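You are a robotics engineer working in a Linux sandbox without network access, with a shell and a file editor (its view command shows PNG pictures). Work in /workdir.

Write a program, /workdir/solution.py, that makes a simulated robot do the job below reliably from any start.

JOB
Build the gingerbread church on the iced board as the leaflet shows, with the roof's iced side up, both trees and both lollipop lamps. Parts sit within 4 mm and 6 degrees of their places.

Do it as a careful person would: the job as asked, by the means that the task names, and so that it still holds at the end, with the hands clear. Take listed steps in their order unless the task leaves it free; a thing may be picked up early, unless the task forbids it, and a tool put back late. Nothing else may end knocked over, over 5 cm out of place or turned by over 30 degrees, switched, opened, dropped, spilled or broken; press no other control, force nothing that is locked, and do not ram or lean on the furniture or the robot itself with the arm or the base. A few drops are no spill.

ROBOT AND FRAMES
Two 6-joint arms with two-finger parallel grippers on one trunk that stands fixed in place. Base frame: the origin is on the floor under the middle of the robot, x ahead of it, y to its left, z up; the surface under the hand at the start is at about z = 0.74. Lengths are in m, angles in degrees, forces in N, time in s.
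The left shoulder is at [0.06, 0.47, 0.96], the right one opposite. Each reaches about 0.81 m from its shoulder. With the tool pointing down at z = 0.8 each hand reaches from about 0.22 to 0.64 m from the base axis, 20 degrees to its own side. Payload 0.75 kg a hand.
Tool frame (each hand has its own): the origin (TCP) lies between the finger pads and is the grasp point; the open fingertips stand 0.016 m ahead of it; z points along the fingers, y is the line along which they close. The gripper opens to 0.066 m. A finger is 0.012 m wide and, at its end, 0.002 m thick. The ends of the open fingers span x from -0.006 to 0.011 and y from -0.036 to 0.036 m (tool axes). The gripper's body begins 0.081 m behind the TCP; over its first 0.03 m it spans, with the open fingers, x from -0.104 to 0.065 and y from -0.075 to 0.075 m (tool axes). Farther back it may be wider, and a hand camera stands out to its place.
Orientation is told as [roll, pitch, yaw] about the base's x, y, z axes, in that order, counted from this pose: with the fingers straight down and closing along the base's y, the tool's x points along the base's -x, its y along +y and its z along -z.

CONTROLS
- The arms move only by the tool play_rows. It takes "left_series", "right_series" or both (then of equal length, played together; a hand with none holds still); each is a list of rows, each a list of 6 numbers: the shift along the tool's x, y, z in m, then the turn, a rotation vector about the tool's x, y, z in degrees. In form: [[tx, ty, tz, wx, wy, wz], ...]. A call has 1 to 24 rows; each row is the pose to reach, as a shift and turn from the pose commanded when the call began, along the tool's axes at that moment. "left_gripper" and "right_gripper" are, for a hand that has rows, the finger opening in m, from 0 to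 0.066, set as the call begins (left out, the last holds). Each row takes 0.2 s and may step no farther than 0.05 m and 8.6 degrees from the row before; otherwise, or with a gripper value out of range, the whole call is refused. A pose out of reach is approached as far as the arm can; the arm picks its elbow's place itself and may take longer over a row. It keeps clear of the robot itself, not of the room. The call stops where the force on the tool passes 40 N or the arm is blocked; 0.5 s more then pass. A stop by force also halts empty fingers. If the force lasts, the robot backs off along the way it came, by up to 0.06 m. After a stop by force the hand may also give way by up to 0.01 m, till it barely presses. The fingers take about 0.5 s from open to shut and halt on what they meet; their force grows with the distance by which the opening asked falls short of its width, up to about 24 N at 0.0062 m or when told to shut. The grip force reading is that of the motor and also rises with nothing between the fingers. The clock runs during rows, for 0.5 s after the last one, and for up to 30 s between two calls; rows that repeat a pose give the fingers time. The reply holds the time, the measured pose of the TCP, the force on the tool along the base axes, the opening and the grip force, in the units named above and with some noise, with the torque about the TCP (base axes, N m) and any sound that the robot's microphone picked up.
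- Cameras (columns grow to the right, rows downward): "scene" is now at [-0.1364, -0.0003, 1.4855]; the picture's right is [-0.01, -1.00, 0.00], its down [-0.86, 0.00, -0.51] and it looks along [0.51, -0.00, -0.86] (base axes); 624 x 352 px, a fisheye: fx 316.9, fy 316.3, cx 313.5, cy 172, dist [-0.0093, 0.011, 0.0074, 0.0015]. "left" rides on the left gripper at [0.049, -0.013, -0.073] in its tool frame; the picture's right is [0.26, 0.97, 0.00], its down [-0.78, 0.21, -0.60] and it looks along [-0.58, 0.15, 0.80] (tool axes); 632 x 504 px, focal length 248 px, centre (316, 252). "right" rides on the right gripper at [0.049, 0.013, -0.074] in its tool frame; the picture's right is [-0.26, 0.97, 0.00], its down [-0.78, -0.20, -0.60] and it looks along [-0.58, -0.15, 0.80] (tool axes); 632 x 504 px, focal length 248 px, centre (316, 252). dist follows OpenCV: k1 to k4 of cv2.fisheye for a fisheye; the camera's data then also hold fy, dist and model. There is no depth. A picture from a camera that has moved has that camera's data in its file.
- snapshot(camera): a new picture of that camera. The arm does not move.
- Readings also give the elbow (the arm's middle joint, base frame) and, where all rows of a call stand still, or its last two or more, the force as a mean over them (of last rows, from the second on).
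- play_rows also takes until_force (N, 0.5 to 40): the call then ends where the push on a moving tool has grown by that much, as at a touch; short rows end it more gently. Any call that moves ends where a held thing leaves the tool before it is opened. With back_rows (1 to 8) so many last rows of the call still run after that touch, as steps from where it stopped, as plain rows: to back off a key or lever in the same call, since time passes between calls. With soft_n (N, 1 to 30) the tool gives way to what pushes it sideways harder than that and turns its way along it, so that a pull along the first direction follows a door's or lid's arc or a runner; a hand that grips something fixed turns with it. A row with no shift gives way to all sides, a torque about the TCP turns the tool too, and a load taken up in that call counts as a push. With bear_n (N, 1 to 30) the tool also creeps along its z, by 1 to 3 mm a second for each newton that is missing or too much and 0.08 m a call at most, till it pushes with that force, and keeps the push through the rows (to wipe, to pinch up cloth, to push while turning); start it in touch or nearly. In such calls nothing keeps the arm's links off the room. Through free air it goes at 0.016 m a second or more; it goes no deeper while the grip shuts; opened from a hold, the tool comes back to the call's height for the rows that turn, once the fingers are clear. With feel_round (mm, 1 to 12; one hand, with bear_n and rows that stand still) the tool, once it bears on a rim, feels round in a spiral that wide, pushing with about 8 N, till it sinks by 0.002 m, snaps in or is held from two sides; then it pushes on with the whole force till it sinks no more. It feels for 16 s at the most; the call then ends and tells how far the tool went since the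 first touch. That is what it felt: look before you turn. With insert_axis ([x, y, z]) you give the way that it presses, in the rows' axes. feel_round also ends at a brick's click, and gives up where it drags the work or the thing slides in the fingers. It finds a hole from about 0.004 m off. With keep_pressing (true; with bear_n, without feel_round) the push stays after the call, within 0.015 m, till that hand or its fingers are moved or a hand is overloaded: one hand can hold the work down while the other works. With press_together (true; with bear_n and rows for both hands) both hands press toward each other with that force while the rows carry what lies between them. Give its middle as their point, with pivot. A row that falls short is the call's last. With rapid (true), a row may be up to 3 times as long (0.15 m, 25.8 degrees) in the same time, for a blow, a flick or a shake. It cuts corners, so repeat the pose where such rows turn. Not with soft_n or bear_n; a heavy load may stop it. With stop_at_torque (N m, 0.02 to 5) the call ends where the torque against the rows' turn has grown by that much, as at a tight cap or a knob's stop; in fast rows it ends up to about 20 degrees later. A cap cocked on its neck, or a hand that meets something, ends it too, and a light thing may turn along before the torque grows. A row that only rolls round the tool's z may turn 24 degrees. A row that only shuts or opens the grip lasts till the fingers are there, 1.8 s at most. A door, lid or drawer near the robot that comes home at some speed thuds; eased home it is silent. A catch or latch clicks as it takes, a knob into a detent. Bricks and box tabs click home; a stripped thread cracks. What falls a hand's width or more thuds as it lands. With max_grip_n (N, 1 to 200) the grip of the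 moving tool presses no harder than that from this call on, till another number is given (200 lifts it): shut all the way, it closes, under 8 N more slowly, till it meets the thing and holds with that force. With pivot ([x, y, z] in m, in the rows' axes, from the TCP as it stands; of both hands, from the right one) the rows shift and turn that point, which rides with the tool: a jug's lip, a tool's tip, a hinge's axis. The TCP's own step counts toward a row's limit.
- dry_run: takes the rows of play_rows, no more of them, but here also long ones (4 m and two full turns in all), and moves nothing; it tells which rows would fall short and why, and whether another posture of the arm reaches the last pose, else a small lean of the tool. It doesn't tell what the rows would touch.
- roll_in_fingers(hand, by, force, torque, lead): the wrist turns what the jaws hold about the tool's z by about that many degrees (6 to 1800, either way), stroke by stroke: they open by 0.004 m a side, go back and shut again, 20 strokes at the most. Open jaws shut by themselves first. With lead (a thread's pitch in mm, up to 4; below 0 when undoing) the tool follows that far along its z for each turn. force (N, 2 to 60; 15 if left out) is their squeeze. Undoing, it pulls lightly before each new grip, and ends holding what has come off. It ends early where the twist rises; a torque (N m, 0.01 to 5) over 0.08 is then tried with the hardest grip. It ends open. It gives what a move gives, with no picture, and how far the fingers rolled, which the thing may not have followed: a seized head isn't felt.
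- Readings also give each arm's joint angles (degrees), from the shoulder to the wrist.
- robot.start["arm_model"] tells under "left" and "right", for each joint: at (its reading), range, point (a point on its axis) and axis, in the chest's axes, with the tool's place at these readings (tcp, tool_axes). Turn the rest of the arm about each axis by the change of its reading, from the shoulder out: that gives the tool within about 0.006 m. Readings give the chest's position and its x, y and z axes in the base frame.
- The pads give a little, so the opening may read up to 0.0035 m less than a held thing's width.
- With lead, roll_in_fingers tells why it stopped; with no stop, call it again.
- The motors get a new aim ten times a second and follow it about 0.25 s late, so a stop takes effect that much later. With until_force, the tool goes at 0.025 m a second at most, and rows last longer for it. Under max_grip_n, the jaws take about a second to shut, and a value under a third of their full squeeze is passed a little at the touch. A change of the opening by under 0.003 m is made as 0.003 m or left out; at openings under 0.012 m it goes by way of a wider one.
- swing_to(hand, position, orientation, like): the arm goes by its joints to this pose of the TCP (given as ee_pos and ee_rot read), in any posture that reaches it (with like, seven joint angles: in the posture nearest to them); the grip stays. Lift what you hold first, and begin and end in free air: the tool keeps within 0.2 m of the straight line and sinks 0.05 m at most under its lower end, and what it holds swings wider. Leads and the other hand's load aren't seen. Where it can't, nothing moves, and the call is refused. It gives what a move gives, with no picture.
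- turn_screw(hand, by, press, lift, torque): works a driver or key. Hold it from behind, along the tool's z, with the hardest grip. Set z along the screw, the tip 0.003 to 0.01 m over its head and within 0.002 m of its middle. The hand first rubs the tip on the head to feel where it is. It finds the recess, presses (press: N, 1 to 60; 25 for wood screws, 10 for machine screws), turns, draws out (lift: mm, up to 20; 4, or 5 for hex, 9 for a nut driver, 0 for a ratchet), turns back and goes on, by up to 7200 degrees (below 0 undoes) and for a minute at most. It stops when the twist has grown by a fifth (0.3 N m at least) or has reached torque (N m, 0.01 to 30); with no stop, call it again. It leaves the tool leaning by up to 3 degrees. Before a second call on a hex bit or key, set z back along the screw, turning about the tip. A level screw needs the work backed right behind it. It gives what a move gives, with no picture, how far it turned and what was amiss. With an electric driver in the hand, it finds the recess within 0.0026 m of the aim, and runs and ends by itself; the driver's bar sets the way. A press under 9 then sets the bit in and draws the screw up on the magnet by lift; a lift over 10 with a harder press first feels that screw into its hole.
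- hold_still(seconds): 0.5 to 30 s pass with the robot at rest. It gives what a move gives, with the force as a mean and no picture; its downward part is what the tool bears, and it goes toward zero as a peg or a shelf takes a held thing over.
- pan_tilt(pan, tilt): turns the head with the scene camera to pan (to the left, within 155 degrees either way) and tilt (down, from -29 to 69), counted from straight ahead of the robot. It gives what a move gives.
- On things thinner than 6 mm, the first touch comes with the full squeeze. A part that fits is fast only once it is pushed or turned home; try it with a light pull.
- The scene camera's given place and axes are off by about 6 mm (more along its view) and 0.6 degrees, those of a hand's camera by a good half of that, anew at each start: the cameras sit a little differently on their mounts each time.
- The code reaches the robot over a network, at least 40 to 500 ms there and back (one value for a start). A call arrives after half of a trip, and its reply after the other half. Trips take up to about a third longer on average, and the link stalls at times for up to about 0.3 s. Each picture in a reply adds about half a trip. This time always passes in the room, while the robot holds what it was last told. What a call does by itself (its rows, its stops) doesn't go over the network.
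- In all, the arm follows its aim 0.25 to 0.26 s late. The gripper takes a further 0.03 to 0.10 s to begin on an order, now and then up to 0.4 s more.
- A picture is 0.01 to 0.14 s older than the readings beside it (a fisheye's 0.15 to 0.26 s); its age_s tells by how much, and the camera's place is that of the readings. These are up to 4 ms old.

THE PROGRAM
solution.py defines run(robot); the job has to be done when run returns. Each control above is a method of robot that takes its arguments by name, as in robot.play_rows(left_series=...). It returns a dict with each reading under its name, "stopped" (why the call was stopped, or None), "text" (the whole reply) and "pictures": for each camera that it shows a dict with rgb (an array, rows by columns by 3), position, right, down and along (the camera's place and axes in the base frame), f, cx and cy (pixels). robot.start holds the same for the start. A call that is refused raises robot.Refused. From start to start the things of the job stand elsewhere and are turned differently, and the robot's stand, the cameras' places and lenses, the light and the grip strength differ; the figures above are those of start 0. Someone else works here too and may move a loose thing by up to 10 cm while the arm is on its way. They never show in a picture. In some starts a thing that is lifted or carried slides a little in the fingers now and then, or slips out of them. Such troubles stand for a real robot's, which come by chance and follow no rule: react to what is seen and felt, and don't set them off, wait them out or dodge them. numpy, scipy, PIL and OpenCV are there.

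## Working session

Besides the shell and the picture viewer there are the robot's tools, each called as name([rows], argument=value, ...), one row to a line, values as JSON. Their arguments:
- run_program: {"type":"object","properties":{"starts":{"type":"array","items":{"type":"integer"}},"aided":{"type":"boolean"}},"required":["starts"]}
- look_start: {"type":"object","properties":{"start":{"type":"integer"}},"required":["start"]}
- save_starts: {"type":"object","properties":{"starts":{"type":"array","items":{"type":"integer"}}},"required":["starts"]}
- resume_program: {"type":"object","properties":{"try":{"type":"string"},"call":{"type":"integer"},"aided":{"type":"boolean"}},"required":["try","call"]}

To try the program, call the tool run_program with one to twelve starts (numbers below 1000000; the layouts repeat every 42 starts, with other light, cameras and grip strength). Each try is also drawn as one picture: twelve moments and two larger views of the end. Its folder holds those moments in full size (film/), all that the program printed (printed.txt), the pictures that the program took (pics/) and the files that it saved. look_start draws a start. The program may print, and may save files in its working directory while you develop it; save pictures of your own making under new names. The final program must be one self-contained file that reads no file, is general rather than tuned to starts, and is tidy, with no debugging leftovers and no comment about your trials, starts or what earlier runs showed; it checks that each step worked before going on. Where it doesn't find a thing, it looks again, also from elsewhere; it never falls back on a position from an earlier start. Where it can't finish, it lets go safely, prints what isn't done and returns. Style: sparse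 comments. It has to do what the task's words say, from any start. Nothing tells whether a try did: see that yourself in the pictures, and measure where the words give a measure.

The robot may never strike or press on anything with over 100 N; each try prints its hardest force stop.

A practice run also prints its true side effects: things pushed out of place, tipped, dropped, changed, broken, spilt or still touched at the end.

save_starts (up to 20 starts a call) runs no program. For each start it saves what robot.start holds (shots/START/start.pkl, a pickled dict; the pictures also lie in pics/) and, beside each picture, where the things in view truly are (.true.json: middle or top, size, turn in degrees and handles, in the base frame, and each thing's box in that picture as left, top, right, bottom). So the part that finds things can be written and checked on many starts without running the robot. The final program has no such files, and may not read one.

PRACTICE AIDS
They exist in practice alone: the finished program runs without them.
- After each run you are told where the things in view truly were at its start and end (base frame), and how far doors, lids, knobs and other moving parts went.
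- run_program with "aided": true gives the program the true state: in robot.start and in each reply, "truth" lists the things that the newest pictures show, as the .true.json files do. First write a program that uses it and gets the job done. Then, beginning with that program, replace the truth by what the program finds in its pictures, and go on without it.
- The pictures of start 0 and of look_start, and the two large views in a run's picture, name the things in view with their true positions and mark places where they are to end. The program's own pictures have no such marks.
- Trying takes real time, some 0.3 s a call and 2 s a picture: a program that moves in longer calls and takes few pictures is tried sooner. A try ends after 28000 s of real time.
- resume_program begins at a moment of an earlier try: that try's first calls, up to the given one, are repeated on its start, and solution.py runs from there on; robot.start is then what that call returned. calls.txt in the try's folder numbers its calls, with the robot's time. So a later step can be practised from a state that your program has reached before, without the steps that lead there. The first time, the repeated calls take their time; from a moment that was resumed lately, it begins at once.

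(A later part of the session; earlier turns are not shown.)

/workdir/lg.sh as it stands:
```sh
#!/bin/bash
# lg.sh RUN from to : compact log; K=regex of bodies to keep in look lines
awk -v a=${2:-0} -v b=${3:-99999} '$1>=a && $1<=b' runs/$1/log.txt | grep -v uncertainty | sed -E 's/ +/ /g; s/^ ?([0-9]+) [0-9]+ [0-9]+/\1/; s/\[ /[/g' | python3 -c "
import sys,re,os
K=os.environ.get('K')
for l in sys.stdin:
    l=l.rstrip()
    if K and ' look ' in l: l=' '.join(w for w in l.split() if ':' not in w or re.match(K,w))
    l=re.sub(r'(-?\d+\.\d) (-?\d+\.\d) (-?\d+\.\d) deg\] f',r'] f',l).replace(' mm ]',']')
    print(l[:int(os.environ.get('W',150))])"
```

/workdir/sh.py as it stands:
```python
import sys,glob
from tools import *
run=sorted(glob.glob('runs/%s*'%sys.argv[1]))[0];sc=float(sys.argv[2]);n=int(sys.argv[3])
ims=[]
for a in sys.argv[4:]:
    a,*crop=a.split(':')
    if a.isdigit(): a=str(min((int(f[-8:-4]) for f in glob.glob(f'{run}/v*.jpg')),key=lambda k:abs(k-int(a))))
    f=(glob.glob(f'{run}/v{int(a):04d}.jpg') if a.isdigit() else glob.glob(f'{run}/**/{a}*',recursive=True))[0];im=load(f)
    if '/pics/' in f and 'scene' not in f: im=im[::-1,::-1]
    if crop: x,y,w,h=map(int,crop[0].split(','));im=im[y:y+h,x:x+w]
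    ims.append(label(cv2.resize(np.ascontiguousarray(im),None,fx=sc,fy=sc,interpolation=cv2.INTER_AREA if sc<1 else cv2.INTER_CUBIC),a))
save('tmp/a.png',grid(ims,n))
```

View /workdir/tmp/a.png

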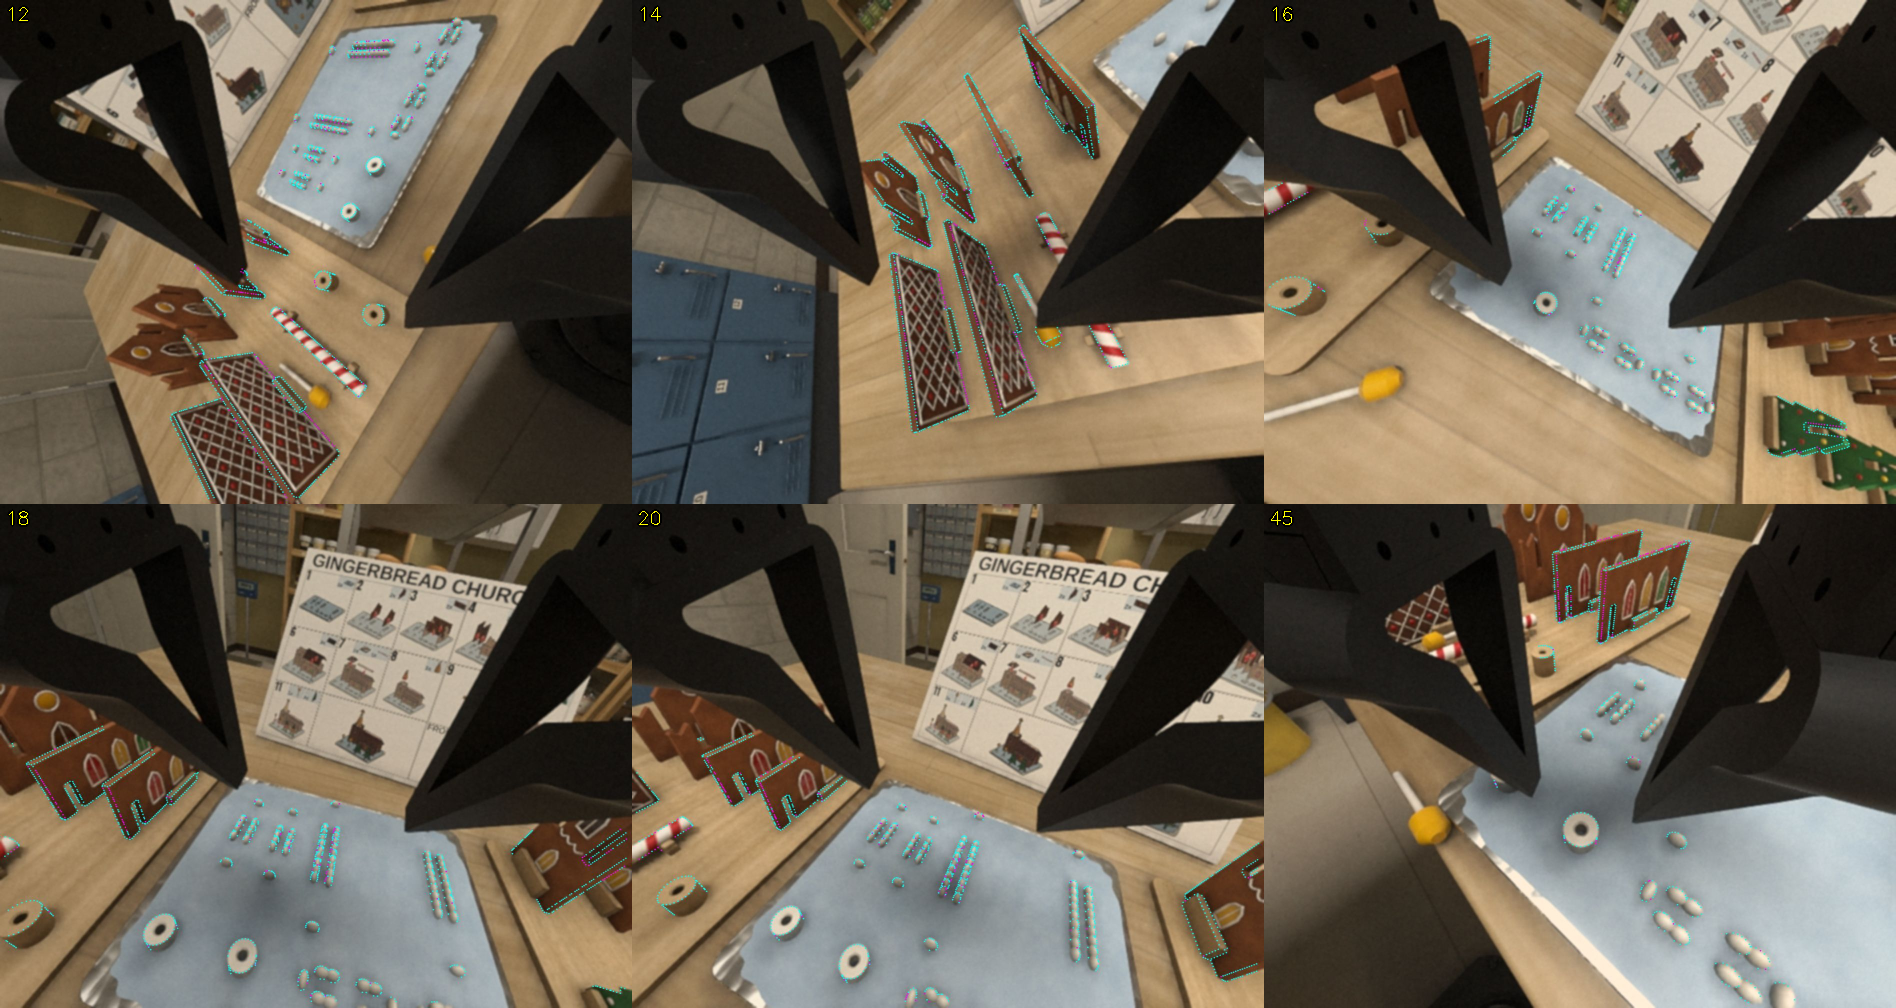

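```bash
cd /workdir && K='ro|ga' W=170 ./lg.sh 038_start1 430 560 | cut -c1-170
```

```text
430 checkpoint 430
430 ===== 8 roof panel
430 plan l [-1. 0. 61.] dir [-0.26 -0. -0.97] release [0.0 0.0 0.4 mm 1.0 -0.0 0.0 deg] (15.7s)
432 look l ropa7:54/235 ropa8:65/199
433 grip l 22 -> 22.4
434 line l off [-0.6 0.2 0.9] f [1.6 0.5 1.8]
435 line l off [-0.3 0.1 1.1] f [0.6 0.8 3.1]
436 grip l 0 -> 4.6
436 take roof panel [1.0 -0.0 0.3 mm 0.0 -0.0 -0.0 deg] (9.4s)
437 line l off [-1.6 -0.0 -0.9] f [-0.4 0.3 -3.6]
437 plan l [-2. 0. 61.] dir [-0.26 -0. -0.97] release [0.0 0.0 0.4 mm 1.0 -0.0 0.0 deg]
441 look l ga6:75/165 ropa7:44/105 (18.2s)
443 look r ga5:65/18 ga6:59/143 ropa7:42/191 (14.4s)
446 look r ga6:76/109 ropa7:68/171 (6.2s)
448 look r ga5:75/45 ga6:73/147 ropa7:50/230 (13.9s)
448 measure_held roof panel in hand [-4.8 0.1 66.6 mm -0.5 -165.3 3.3 deg] true-est [7. -0.2 0.6] tilt 44 yaw 89.0 (78.9s)
449 plan l [-5. 0. 67.] dir [-0.25 -0.04 -0.97] release [-0.0 0.0 0.4 mm 1.0 0.0 0.0 deg] (7.5s)
451 look l ga6:75/187 ropa7:47/103 (25.4s)
453 look r ga5:75/32 ga6:59/74 ropa7:60/173 (12.2s)
457 look r ga5:65/49 ga6:75/236 ropa7:74/172 (6.8s)
460 look r ga5:70/12 ga6:70/98 ropa7:58/221
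460 measure_held roof panel in hand [-5.5 -0.7 65.9 mm 0.1 -164.3 3.8 deg] true-est [8.1 -1.3 0.9] tilt 47 yaw 90.0 (82.8s)
461 line l off [0.7 1.2 -0.2] f [-0.2 -0.9 2.2] part [-1.7 0.9 10.0 mm 0.2 0.3 0.3 deg]
462 look r ga6:66/115 ropa7:57/222 (5.1s)
463 line l off [-0.2 0.5 -1.2] f [-0.9 0.4 -4.3] part [-1.4 0.7 15.0 mm -0.3 -0.1 -0.1 deg]
464 line l off [0.6 1.2 0.5] f [-1.9 3.6 2.1] part [-1.5 0.5 10.4 mm -0.1 0.2 0.1 deg]
465 line l off [-0.2 0.9 -1.9] f [-1. 0.9 -4.2] part [-2.6 0.3 15.5 mm -0.2 0.3 0.3 deg]
466 line l off [0.3 1.3 -2.9] f [0.4 1.3 1.5] part [-2.0 0.1 7.0 mm -0.2 0.6 0.2 deg]
467 line l off [0.0 -0.0 0.3] f [-0.1 -0.8 -4.2] part [-2.0 0.1 14.2 mm -0.3 0.6 0.2 deg]
468 line l off [0.5 0.6 0.4] f [1.9 -1.5 2.3] part [-1.0 0.4 10.3 mm -0.1 0.3 0.2 deg]
469 line l off [0.2 0.6 -1.3] f [-0.6 0.6 -5.4] part [-1.8 0.5 15.9 mm -0.3 0.4 0.3 deg]
470 line l off [1.1 -0.5 0.2] f [0.2 -1.2 2. ] part [0.1 1.0 10.1 mm -0.1 0.4 0.1 deg]
471 sink part [0.5 1.2 3.9 mm 0.1 0.4 0.2 deg] step 6.6 f [1.5 -1.7 1.6]
472 sink part [-0.6 0.7 2.3 mm 0.1 0.4 0.2 deg] step 1.5 f [0.9 -1.1 2.7]
473 sink part [-0.2 0.6 1.9 mm 0.1 0.3 0.2 deg] step 1.5 f [-0.1 -0.3 3.5]
474 sink part [0.9 -0.4 0.1 mm 0.1 0.4 -0.1 deg] step 1.5 f [-1.2 0.2 2.7]
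475 sink part [1.6 -0.3 -0.6 mm 0.2 0.4 -0.2 deg] step 1.5 f [0.1 -0.4 4.2]
475 peck roof panel 7 CAUGHT (27.9s)
476 look r ga5:24/15 ga6:66/122 ropa7:55/218 (7.1s)
478 grip l 15 -> 14.5
479 line l off [1.9 -0.5 0.1] f [3.1 -5.3 -3.9]
480 look r ga5:71/48 ga6:72/127 ropa7:47/280 (11.8s)
481 look l ga5:45/33 ga6:74/177 ropa7:72/247 (7.4s)
481 placed 8 roof panel [1.5 1.8 -0.5 mm 1.4 0.1 0.3 deg] true-est [6.2 -2.2 1.2] tilt 45 yaw 91.0
486 checkpoint 486
486 ===== 9 roof panel
486 plan l [3. -0. 61.] dir [-0. 0. -1.] release [0.0 0.1 -0.4 mm 18.0 -0.0 0.0 deg] (4.3s)
488 look l ropa8:57/202
489 grip l 22 -> 21.1
490 line l off [-1.9 1.1 0.9] f [0.9 1.4 2.4]
491 line l off [-1.3 0.8 0.8] f [1.6 0.8 2.3]
492 grip l 0 -> 5.0
492 take roof panel [2.5 -0.0 0.2 mm 0.0 0.2 -0.0 deg] (8.7s)
493 line l off [-1.3 -0.1 -1.0] f [-0.5 0.1 -5.1]
493 plan l [0. -0. 61.] dir [-0. 0. -1.] release [0.0 0.1 -0.4 mm 18.0 -0.0 -0.0 deg]
496 look l ga5:61/71 ropa7:59/104 ropa8:39/81 (6.4s)
499 look r ga5:84/26 ga6:78/14 ropa8:58/175
501 look r ga5:75/59 ga6:75/44 ropa8:67/255 (4.1s)
501 measure_held roof panel in hand [1.5 -0.0 61.0 mm 0.7 -180.0 2.8 deg] true-est [5.1 -0. 0.5] tilt 27 yaw -90.0 (37.5s)
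502 line l off [0.9 -0.4 0.2] f [-7.4 7.1 -0.7] part [0.4 1.0 10.1 mm 0.2 0.1 0.1 deg]
503 look r ga5:70/53 ga6:71/36 ropa7:75/52 ropa8:59/254 (5.9s)
504 line l off [0.8 -1.0 0.4] f [2.1 -1.9 -3.3] part [2.0 1.9 17.7 mm 0.3 -0.4 0.3 deg]
505 line l off [0.0 1.2 -2.4] f [-2.8 3.2 0.1] part [-1.2 0.2 7.5 mm 0.2 0.2 0.3 deg]
506 line l off [-0.1 0.1 0.0] f [0.4 0.4 -3.1] part [-1.3 0.1 14.5 mm 0.2 0.1 0.3 deg]
507 line l off [0.2 -0.4 -0.3] f [-8.2 8.6 -0.1] part [0.6 0.3 9.7 mm 0.1 -0.1 0.3 deg]
508 sink part [3.3 2.4 6.3 mm 0.5 -0.6 0.3 deg] step 6.4 f [1.3 -1.6 1.3]
508 peck roof panel 7 CAUGHT (16.6s)
509 line l off [0.0 0.1 -0.2] f [-1. 1.4 -3.5] part [3.5 2.5 16.7 mm 0.7 -0.8 0.4 deg]
510 look l ga5:63/67 ropa7:55/99 ropa8:36/88 (6.4s)
512 look r ga5:81/34 ga6:79/51 ropa8:47/155 (14.6s)
515 look r ga5:63/33 ga6:71/165 ropa7:70/113 ropa8:75/101 (21.3s)
519 look r ga5:53/132 ga6:71/108 ropa7:18/17 ropa8:51/178 (12.8s)
519 measure_held roof panel in hand [-1.6 -3.9 59.4 mm -6.7 178.3 -1.9 deg] true-est [-0. 2.2 0.8] tilt 27 yaw -89.0 (242.8s)
520 line l off [0.4 -0.9 0.4] f [8.3 -8.6 -2.2] part [1.0 0.2 10.5 mm -0.2 -0.3 0.1 deg] (7.7s)
521 look r ga5:49/86 ga6:69/79 ropa8:71/155 (15.5s)
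522 line l off [0.9 0.8 -0.1] f [0. 1.4 -4.8] part [-5.2 -1.2 13.0 mm -0.2 0.1 0.8 deg] (9.8s)
523 line l off [1.7 0.7 -0.9] f [-8.2 8. -0.7] part [-0.8 1.6 9.1 mm -0.0 0.1 0.3 deg]
524 line l off [0.3 -0.8 0.7] f [-0.7 -0.2 -3.9] part [0.2 2.1 16.7 mm 0.2 -0.0 0.5 deg]
525 line l off [0.7 0.6 -0.9] f [0. 0.4 0.9] part [-0.5 0.7 9.1 mm -0.0 0.0 0.5 deg]
526 sink part [-0.2 0.5 4.2 mm 0.1 0.1 0.6 deg] step 6.1 f [1.2 -1.5 1.3]
527 sink part [-0.3 0.3 2.1 mm 0.1 -0.2 0.2 deg] step 1.5 f [2. -2.7 2.1]
528 sink part [-0.0 0.3 1.7 mm 0.1 -0.3 0.2 deg] step 1.5 f [0.4 -0.3 2.8]
529 sink part [0.3 0.4 1.0 mm 0.2 -0.3 0.2 deg] step 1.5 f [1. -0.9 3.5]
529 peck roof panel 7 CAUGHT (48.5s)
530 look r ga5:48/69 ga6:76/72 ropa8:71/156 (5.9s)
532 grip l 15 -> 14.9
533 line l off [0.1 -0.9 -0.0] f [-8.8 8.9 -1.5]
534 look r ga5:17/67 ga6:73/72 ropa7:72/52 ropa8:29/193 (35.3s)
535 look l ga5:62/44 ropa7:45/162 ropa8:21/172 (30.0s)
535 placed 9 roof panel [0.6 0.6 0.6 mm 0.0 0.0 -0.0 deg] true-est [-24.4 3.4 -19.9] tilt 46 yaw -65.0
541 look l ga5:42/29 ga6:56/24 ropa7:50/190 ropa8:28/300 (26.3s)
543 look l ga5:65/39 ga6:65/30 ropa7:38/274 ropa8:57/272 (11.6s)
543 confirm roof panel True true-est [-15.9 1.7 -21.6] tilt 46 yaw -65.0 (77.4s)
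545 look l ga5:59/21 ga6:79/31 ropa7:50/245 ropa8:24/251 (12.3s)
547 look l ga5:67/21 ga6:78/36 ropa7:62/204 ropa8:27/252 (15.8s)
549 look l ga5:65/45 ga6:65/12 ropa7:45/221 ropa8:31/264 (21.6s)
549 confirm roof panel False true-est [-16. 1.8 -21.6] tilt 46 yaw -65.0 (466.6s)
549 lose roof panel
549 Traceback (most recent call last):
549 end [array([0.55, 0.02, -0.02, -1.12, 1.94, 0.06]), array([0.77, 0.1 , -0.37, -1.79, 1.43, -0.07])]
```

```bash
cd /workdir && python3 sh.py 038_start1 0.5 3 503 515 519 530 534 535
```

```text
(no output)
```

View /workdir/tmp/a.png

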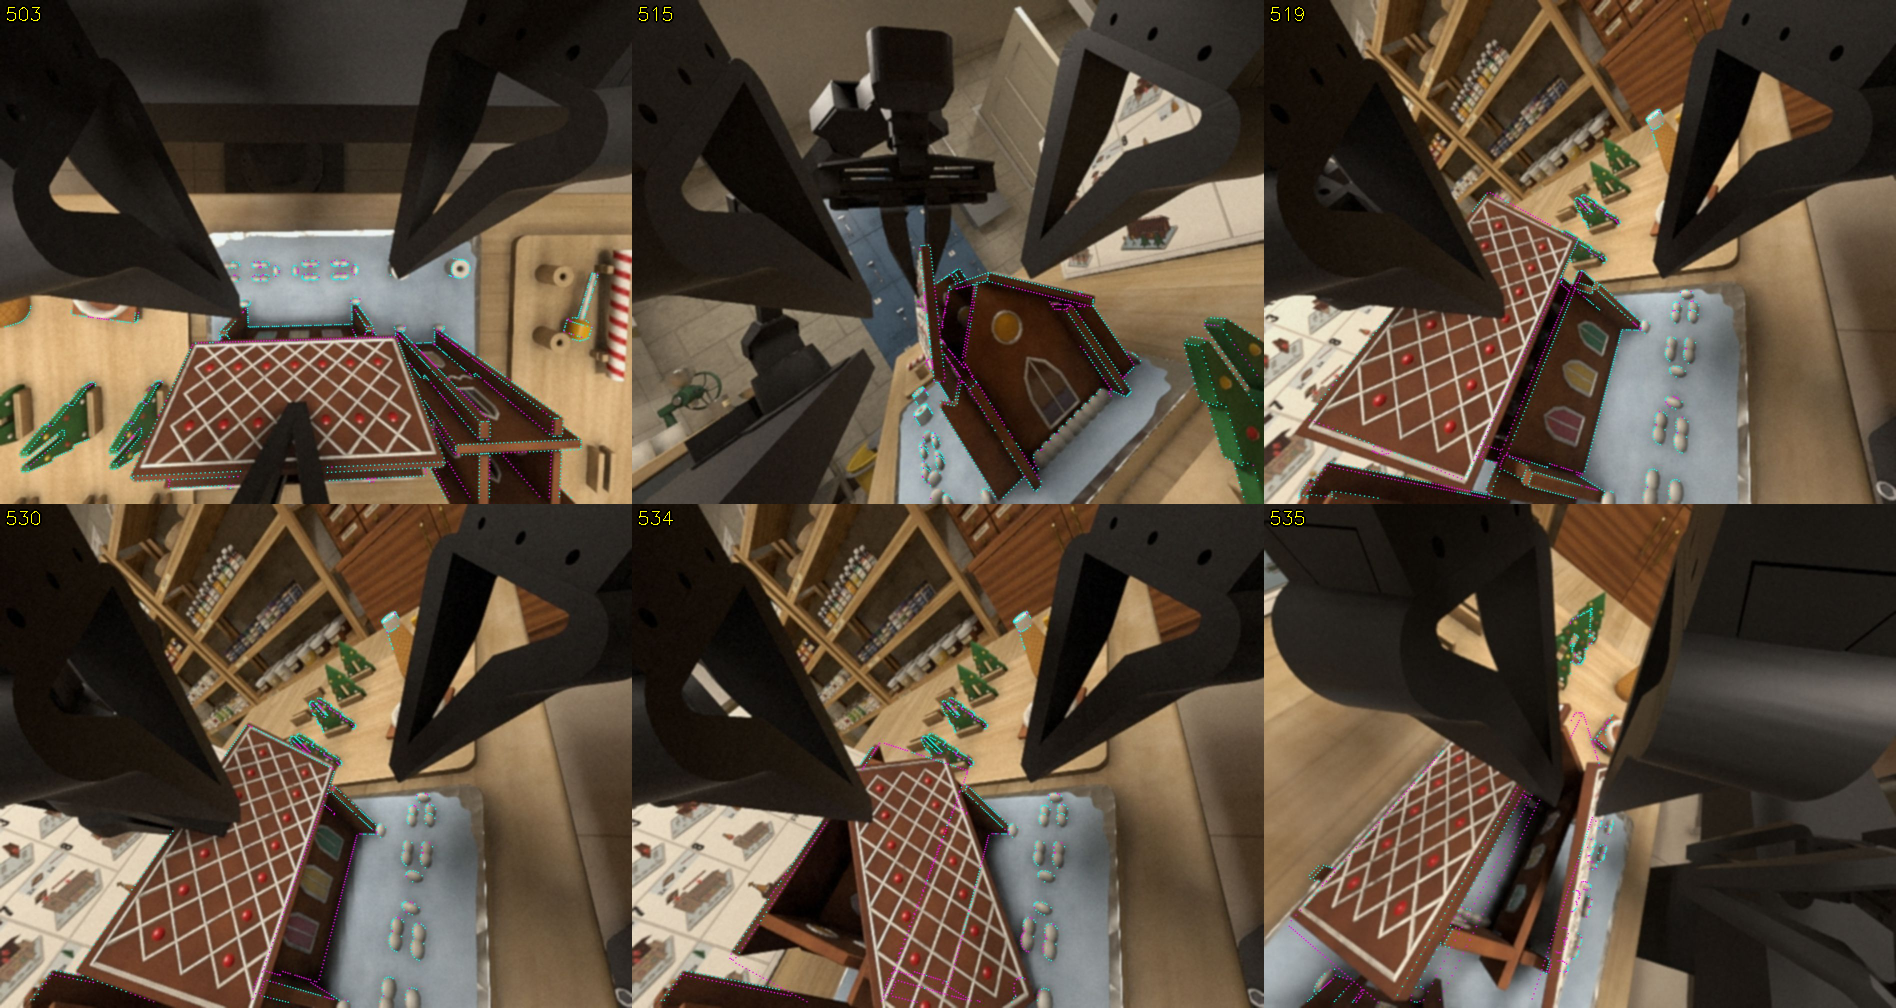

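```bash
cd /workdir && cat src/b_shapes.py src/c_edges.py
```

```text
# ---------------------------------------------------------------- the kit (mm; plates stand on their origin, along x)

def mirrored(half):
    return half + [(-x, z) for x, z in half[::-1] if x]


def cookie(half, hue=BROWN):
    return Shape().plate(mirrored(half), 5.85, hue).done()


TIERS = [(25.9, 0), (25.9, 9.5), (18, 26), (21.8, 26), (13.4, 44), (16.4, 44)]
GABLE_U, NAVE_U, TOWER_U, AXIS_V = (-8.9, 101.1), 46.1, -73.9, 31.3
TREE_U, LAMP_U, FRONT_V = (21.1, 99.1), (-108.9, -50.9), -66.7
RACK_PITCH = (0, 66, 134, 200)


def board_shape():
    s = Shape().box((280, 215, 10), BLUE, shift(z=-10))
    s.samples = []
    channels = [(shift(u, AXIS_V) @ turn('z', 90), np.arange(-4, 5) * 7.08, 66.7) for u in GABLE_U]
    channels += [(shift(TOWER_U + u, AXIS_V) @ turn('z', 90), np.arange(-1.5, 2) * 6.9, 37.75) for u in (-20, 20)]
    channels += [(shift(u, FRONT_V), (-18.3, -10.7, 10.7, 18.3), 29.7) for u in TREE_U]
    for (at, beads, stop), e in itertools.product(channels, (1, -1)):
        s.bead((3.1, 5.15, 6), WHITE, at @ shift(e * stop, 0, 1.9))
        for x in beads:
            s.bead((4.67, 3.14, 6.1), WHITE, at @ shift(x, e * 6.6, 1.7))
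    for u in LAMP_U:
        s.lathe([(9, 0), (9, 12.7), (4, 12.7)], WHITE, shift(u, FRONT_V))
    return s.done()


def tray_shape(x0, x1, y0, y1, racks, holders, cradles=()):
    s = Shape().box((x1 - x0, y1 - y0, 8), WOOD, shift((x0 + x1) / 2, (y0 + y1) / 2, -8))
    s.samples = []
    for (x, y, height), e in itertools.product(racks, (1, -1)):
        s.box((44.5, 5.6, height), WOOD, shift(x, y + e * 6.6), step=3)
    for x, y, radius, height in holders:
        s.lathe([(radius, 0), (radius, height), (4, height)], WOOD, shift(x, y))
    for x, y in cradles:
        s.box((8, 24, 12), WOOD, shift(x, y), step=30)
    return s.done()


def cap_shape():
    s = Shape().box((58, 58, 5), BROWN).box((32, 32, 6), BROWN, shift(z=-6))
    a = np.linspace(-45, 225, 19) * DEG
    s.lathe(np.c_[23.5 + 3.3 * np.cos(a), 8.3 + 4.7 * np.sin(a)], WHITE, solid=False)
    for k in range(12):
        corners = list(itertools.product((-2.2, 2.2), (-6, 6), (5, 11)))
        s.add_solid(np.r_[np.eye(3), -np.eye(3)], corners, WHITE, turn('z', 30 * k) @ shift(23.2))
    return s.done()


SHAPES = {
    'gable': cookie([(63, 0), (63, 61.7), (60.5, 64.2), (54.3, 57.6), (43.7, 68), (43.7, 33.6), (36.3, 33.6), (36.3, 75.5),
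                     (0, 111.8)]),
    'nave wall': cookie([(51.3, 0), (51.3, 34.5), (58.7, 34.5), (58.7, 0), (69.9, 0), (69.9, 65.8)]),
    'lower tower wall': cookie([(33.9, 0), (33.9, 124.9), (23.7, 124.9), (23.7, 62), (16.3, 62), (16.3, 124.9)]),
    'upper tower wall': cookie([(16.3, 0), (16.3, 63), (23.7, 63), (23.7, 0), (33.9, 0), (33.9, 124.9)]),
    'roof panel': cookie([(72.9, 0), (72.9, 73.9)]),
    'lower tree half': cookie(TIERS + [(8, 61.7), (3.7, 61.7), (3.7, 33.6)], GREEN),
    'upper tree half': cookie([(3.7, 34.5), (3.7, 0)] + TIERS + [(0, 73.7)], GREEN),
    'cap': cap_shape(),
    'candy cane': Shape().lathe([(0, -65), (5.9, -65), (5.9, 65), (0, 65)], RED).done(),
    'spire': Shape().lathe([(0, 0), (19.6, 0), (19.6, 12.5), (8.8, 67.5)], WAFFLE)
                    .lathe([(0, 67.5), (8.5, 67.5), (8.5, 80.5), (4, 80.5)], WHITE).done(),
    'cross': Shape().plate(mirrored([(4.1, 0), (4.1, 19.3), (13.8, 19.3), (13.8, 27.6), (4.1, 27.6), (4.1, 37.7)]), 6.3,
                           YELLOW, step=1.5).done(),
    'lollipop': Shape().lathe([(0, 0), (2.05, 0), (2.05, 48)], WHITE)
                       .lathe([(0, 48), (4.9, 48), (8.9, 52), (8.9, 64), (4, 69), (0, 69)], YELLOW, step=1.5).done(),
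    'board': board_shape(),
    'left tray': tray_shape(-247, 79.6, -30, 230, [(0, y, 11.3) for y in RACK_PITCH] + [(-170, y, 11.3) for y in (134, 200)],
                            [(-210, 0, 10, 20), (-145, 0, 10, 20)], [(-215, 66), (-125, 66)]),
    'right tray': tray_shape(-280, 44.6, -230, 30, [(x, -y, h) for y in RACK_PITCH for x, h in ((0, 20.3), (-115, 11.4))],
                             [(-230, -185, 9.5, 12)]),
}


# ---------------------------------------------------------------- the robot (mm; sections z, x0, x1, y0, y1)

FINGER = [(-76, -20, 20, 5, 29), (-52, -28, 31, 5, 29), (-40, -25, 22, 3, 27), (0, -8, 12, 0, 9), (15.7, -1.5, 8.5, 0, 2.6)]
PALM = [[(-112, -23, 23, -77, 77), (-73, -23, 23, -77, 77)], [(-96, 23, 66, -17, 17), (-76, 23, 66, -17, 17)],
        [(-140, -116, -20, -32, 32), (-90, -104, -20, -28, 28)], [(-205, -32, 32, -32, 32), (-112, -50, 36, -34, 34)]]


def robot_part(*stacks):
    """A shape with a skin of points (x, y, z, padding) for clearance checks, denser toward the fingertips."""
    s, skin = Shape(), []
    for sections in stacks:
        s.taper(sections, BLACK)
        z, table = sections[-1][0], np.array(sections, float)
        while z >= sections[0][0]:
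            gap = 4.5 if -12 < z < 20 else 9 if -70 < z < 20 else 20
            x0, x1, y0, y1 = (np.interp(z, table[:, 0], table[:, k]) for k in range(1, 5))
            xs, ys = (np.linspace(a, b, int(np.ceil((b - a) / gap)) + 1) for a, b in ((x0, x1), (y0, y1)))
            skin += [(x, y, z, 0.45 * (gap - 4.5)) for x in xs for y in ys if x in (x0, x1) or y in (y0, y1) or z == table[-1, 0]]
            z -= gap
    s.done().skin = np.array(skin) * MM
    return s


def link_part(start, end, radius):
    s = Shape().taper([(p[1], p[0] - radius, p[0] + radius, -radius, radius) for p in (start, end)], BLACK).done()
    s.skin = np.array([(x, 0, z, 1.25 * radius) for x, z in np.linspace(start, end, 9)]) * MM
    return s


FINGERS = robot_part(FINGER), robot_part([(z, x0, x1, -y1, -y0) for z, x0, x1, y0, y1 in FINGER])
PALM_SHAPE, UPPER_ARM_SHAPE, FOREARM_SHAPE = robot_part(*PALM), link_part((0, 0), (10, 320), 32), link_part((0, -10), (0, 315), 30)


def gripper(tool, opening):
    return [(PALM_SHAPE, tool), (FINGERS[0], tool @ shift(y=opening / 2)), (FINGERS[1], tool @ shift(y=-opening / 2))]


@functools.cache
def gripper_skin(opening):
    return np.concatenate([placed_skin(s.skin, T) for s, T in gripper(EYE, opening)])


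# ---------------------------------------------------------------- edges in a picture

# Per hue: log(red/green) and log(blue/green), their spreads, and the correlation between them.
CHROMA = np.array([[0.53, -0.42, 0.10, 0.17, -0.6], [-0.40, -0.62, 0.18, 0.17, 0.0], [0.055, -0.095, 0.04, 0.055, -0.7],
                   [0.31, -1.65, 0.08, 0.45, -0.3], [0.42, -0.80, 0.055, 0.13, -0.6], [-0.06, 0.03, 0.03, 0.04, -0.6],
                   [0.21, -0.36, 0.045, 0.09, -0.8], [0.12, -0.16, 0.15, 0.15, 0.0], [1.00, -0.12, 0.30, 0.15, 0.0],
                   [0.00, 0.00, 9.00, 9.00, 0.0]], np.float32)
WOOD_RGB = np.array([172.0, 142, 102.5])


def likeness(rgb, hue):
    """How well colours match a hue, from 0 to 1."""
    L = np.log(rgb + 6)
    c = CHROMA[hue]
    u, v = (L[..., 0] - L[..., 1] - c[..., 0]) / c[..., 2], (L[..., 2] - L[..., 1] - c[..., 1]) / c[..., 3]
    miss = (u * u - 2 * c[..., 4] * u * v + v * v) / (1 - c[..., 4] ** 2)
    top = np.maximum(np.maximum(rgb[..., 0], rgb[..., 1]), rgb[..., 2])
    return np.where(hue == BLACK, np.clip((95 - top) / 35, 0, 1), np.clip((top - 18) / 25, 0, 1)) / (1 + (miss / 5) ** 2)


def stripes(hue):
    return [hue, np.where(hue == RED, WHITE, hue)] if np.any(hue == RED) else [hue]


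class Picture:
    """A colour-balanced pinhole picture; a fisheye's is straightened."""

    def __init__(self, data, gains):
        rgb = data['rgb'].astype(np.float32) * gains.astype(np.float32)
        self.f, self.centre = data['f'], np.array([data['cx'], data['cy']]) - 0.5
        if data.get('model') == 'fisheye':
            lens = np.array([[self.f, 0, self.centre[0]], [0, data['fy'], self.centre[1]], [0, 0, 1]])
            self.f, self.centre = 380.0, np.array([480.0, 240.0])
            flat = np.array([[self.f, 0, self.centre[0]], [0, self.f, self.centre[1]], [0, 0, 1]])
            maps = cv2.fisheye.initUndistortRectifyMap(lens, np.array(data['dist']), np.eye(3), flat, (960, 480), cv2.CV_32F)
            rgb = cv2.remap(rgb, *maps, cv2.INTER_LINEAR)
        self.rgb = cv2.GaussianBlur(rgb, (0, 0), 0.7)
        self.size = np.array(self.rgb.shape[1::-1])
        self.maps = {}

    def balance(self, camera):
        """The gains that give the table top its usual colour."""
        top = np.stack(np.meshgrid(np.arange(0.3, 0.65, 0.006), np.arange(-0.45, 0.55, 0.006), [TABLE]), -1)
        pixels = self.pixels(camera, top.reshape(-1, 3))
        L = np.log(self.colours(pixels[:, None])[self.shows(pixels), 0] + 6)
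        L, wood = L[L.max(1) > 4.4], np.log(WOOD_RGB + 6)
        found = wood
        for radius in (0.2, 0.12, 0.08, 0.06):
            off = L - found
            near = np.hypot(1.5 * (off[:, 0] - off[:, 1]), off[:, 2] - off[:, 1]) < radius
            if near.sum() < 200:
                return np.ones(3)
            found = np.median(L[near] - L[near, 1:2], axis=0) + np.median(L[near, 1])
        return WOOD_RGB / (np.exp(found) - 6)

    def pixels(self, camera, X):
        Y = apply(inv(camera), X)
        return Y[..., :2] / np.maximum(Y[..., 2:], 1e-3) * self.f + self.centre

    def rays(self, camera, pixels):
        return unit(np.insert((pixels - self.centre) / self.f, 2, 1, axis=-1)) @ camera[:3, :3].T

    def shows(self, pixels, border=5):
        return ((pixels > border) & (pixels < self.size - border)).all(-1)

    def colours(self, pixels):
        return cv2.remap(self.rgb, pixels.astype(np.float32), None, cv2.INTER_LINEAR, borderMode=cv2.BORDER_REPLICATE)

    def hue_map(self, hue, blur=0):
        if (hue, blur) not in self.maps:
            self.maps[hue, blur] = (cv2.GaussianBlur(self.hue_map(hue), (0, 0), blur) if blur else
                                    np.max([likeness(self.rgb, h) for h in stripes(hue)], axis=0).astype(np.float32))
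        return self.maps[hue, blur]

    def hue_at(self, pixels, hues, blur):
        """Likeness to the hues (one per column) at the pixels."""
        result = np.zeros(pixels.shape[:2], np.float32)
        for hue in set(hues.tolist()):
            at = np.ascontiguousarray(pixels[:, hues == hue], np.float32)
            result[:, hues == hue] = cv2.remap(self.hue_map(hue, blur), at, None, cv2.INTER_LINEAR)
        return result

    def sweep(self, camera, points, hues, T, spans, steps, blur):
        """Slides and turns coloured points over a level grid (x, y, yaw) around the pose T; returns the best fit."""
        x, y, yaws = (np.arange(-(span // step), span // step + 1) * step for span, step in zip(spans, steps))
        slides = np.stack(np.meshgrid(x, y, [0]), -1).reshape(-1, 3) * MM
        best = -1, T
        for yaw in yaws:
            turned = pose((turn('z', yaw) @ T)[:3, :3], T[:3, 3])
            scores = self.hue_at(self.pixels(camera, apply(turned, points) + slides[:, None]), hues, blur).mean(1)
            if scores.max() > best[0]:
                best = scores.max(), moved(turned, slides[scores.argmax()])
        return best


class Outline:
    """The edge samples of one placed shape that a camera should see, with the hues expected beside them."""

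    def __init__(self, shape, T, picture, camera, scenery):
        eye, R = apply(inv(T), camera[:3, 3]), T[:3, :3]
        sight = unit(shape.points - eye)
        f1, f2 = dot(shape.n1, sight), dot(shape.n2, sight)
        sharp = shape.kind == SHARP
        crease = sharp & (np.maximum(f1, f2) < -0.02)
        k = np.nonzero(np.where(sharp, np.minimum(f1, f2) < 0, np.abs(f1) < 0.131))[0]
        sight, sharp, crease, bulge = sight[k], sharp[k, None], crease[k], unit(shape.n1[k] + shape.n2[k])
        across = np.where(sharp, np.cross(shape.along[k], sight), bulge - sight * f1[k, None])
        facing = norm(across) > 0.2
        across = unit(across) * np.where(dot(across, bulge) < 0, -1, 1)[:, None]
        X = apply(T, shape.points[k] + shape.bevel[k, None] * np.where(crease[:, None], bulge, across))
        across = across @ R.T
        pixels = picture.pixels(camera, X)
        normal = across @ camera[:3, :2]
        scale = picture.f / np.maximum((X - camera[:3, 3]) @ camera[:3, 2], 1e-3) / norm(normal)
        normal = unit(normal)
        ok = np.nonzero(facing & picture.shows(pixels))[0]
        cell = np.c_[pixels[ok] / 2.5, normal[ok] * 1.2].round().astype(int) @ [1, 300, 90000, 450000]
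        ok = ok[np.unique(cell, return_index=True)[1]]
        self.in_view = len(ok)
        offsets = np.array([0, -2.2, 2.2, -4, 4])[:, None, None]
        depth, solid = scenery.cast(picture.rays(camera, pixels[ok] + offsets * normal[ok]).reshape(-1, 3))
        depth, hues = depth.reshape(5, -1) - norm(X[ok] - camera[:3, 3]), scenery.hue[solid].reshape(5, -1)
        owner = scenery.owner[solid].reshape(5, -1)
        hidden = (depth < -1.5 * MM) & (owner != scenery.owner_of(shape, T))
        clear = (depth[0] > -1.5 * MM) & ~hidden[:3].any(0) & ~(hidden & (hues == BLACK)).any(0)
        clear &= ~crease[ok] | (hues[1] == hues[2])
        ok = ok[clear]
        self.index, self.X, self.across, self.scale = k[ok], X[ok], across[ok], scale[ok]
        self.pixels, self.normal, self.crease = pixels[ok], normal[ok], crease[ok]
        self.hue = shape.hue[self.index]
        self.behind = np.where(self.crease, self.hue, hues[2, clear])
        self.jacobian = np.c_[np.cross(self.X, self.across), self.across] * self.scale[:, None]
        # Samples on one straight edge share their error, so they count for less.
        off_line = np.abs(self.normal @ self.pixels.T - dot(self.normal, self.pixels)[:, None])
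        alike = ((self.normal @ self.normal.T > 0.97) & (off_line < 1.2)).sum(1)
        self.trust = np.where(self.crease, 0.3, 1) / (1 + 0.12 * alike)

    def search(self, picture, span):
        """Finds colour steps along each normal: their offsets in pixels and how well they fit."""
        steps = np.arange(-span - 2, span + 3)
        C = picture.colours(self.pixels[:, None] + steps[:, None] * self.normal[:, None])
        slope = norm(C[:, 2:] - C[:, :-2])
        before, peak, after = slope[:, :-2], slope[:, 1:-1], slope[:, 2:]
        self.offsets = steps[2:-2] + np.clip(0.5 * (before - after) / np.minimum(before - 2 * peak + after, -1e-6), -0.5, 0.5)
        contrast = np.maximum(peak - 4, 0) / (norm(C[:, 2:-2]) + 30)
        like = np.array([likeness(C, hue[:, None]) for hue in stripes(self.hue)])
        inside, outside, distinct = like[..., :-4], like[..., 4:], (self.behind != self.hue)[:, None]
        fit = np.max((0.03 + inside) * np.where(distinct, 1.05 - outside, 0.05 + 0.5 * outside), axis=0)
        black = likeness(C, BLACK)
        fit *= 1.02 - black[:, 4:] * (self.behind != BLACK)[:, None]
        dark = np.maximum(np.clip((48 - C[:, span].max(1)) / 15, 0, 1), black[:, span + 4] * (self.behind != BLACK))
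        self.plausible = np.maximum(dark, ~distinct[:, 0] * np.maximum(inside[0, :, span], black[:, span]))
        self.scores = ((peak > before) & (peak >= after)) * contrast / (contrast + 0.06) * fit

    def match(self, predicted, sigma):
        """Soft assignment: the offset each sample should move by, and its weight."""
        W = self.scores * np.exp(-0.5 * ((self.offsets - predicted[:, None]) / np.reshape(sigma, (-1, 1))) ** 2)
        total = W.sum(1) + 1e-9
        return (W * self.offsets).sum(1) / total, total / (total + 0.12)

    def quality(self):
        """How much of the outline was found, from 0 to 1; an edge in the dark or before its own hue need not show."""
        return np.average(np.maximum(self.weight, 0.5 * self.plausible), weights=np.where(self.behind == self.hue, 0.25, 1))
```

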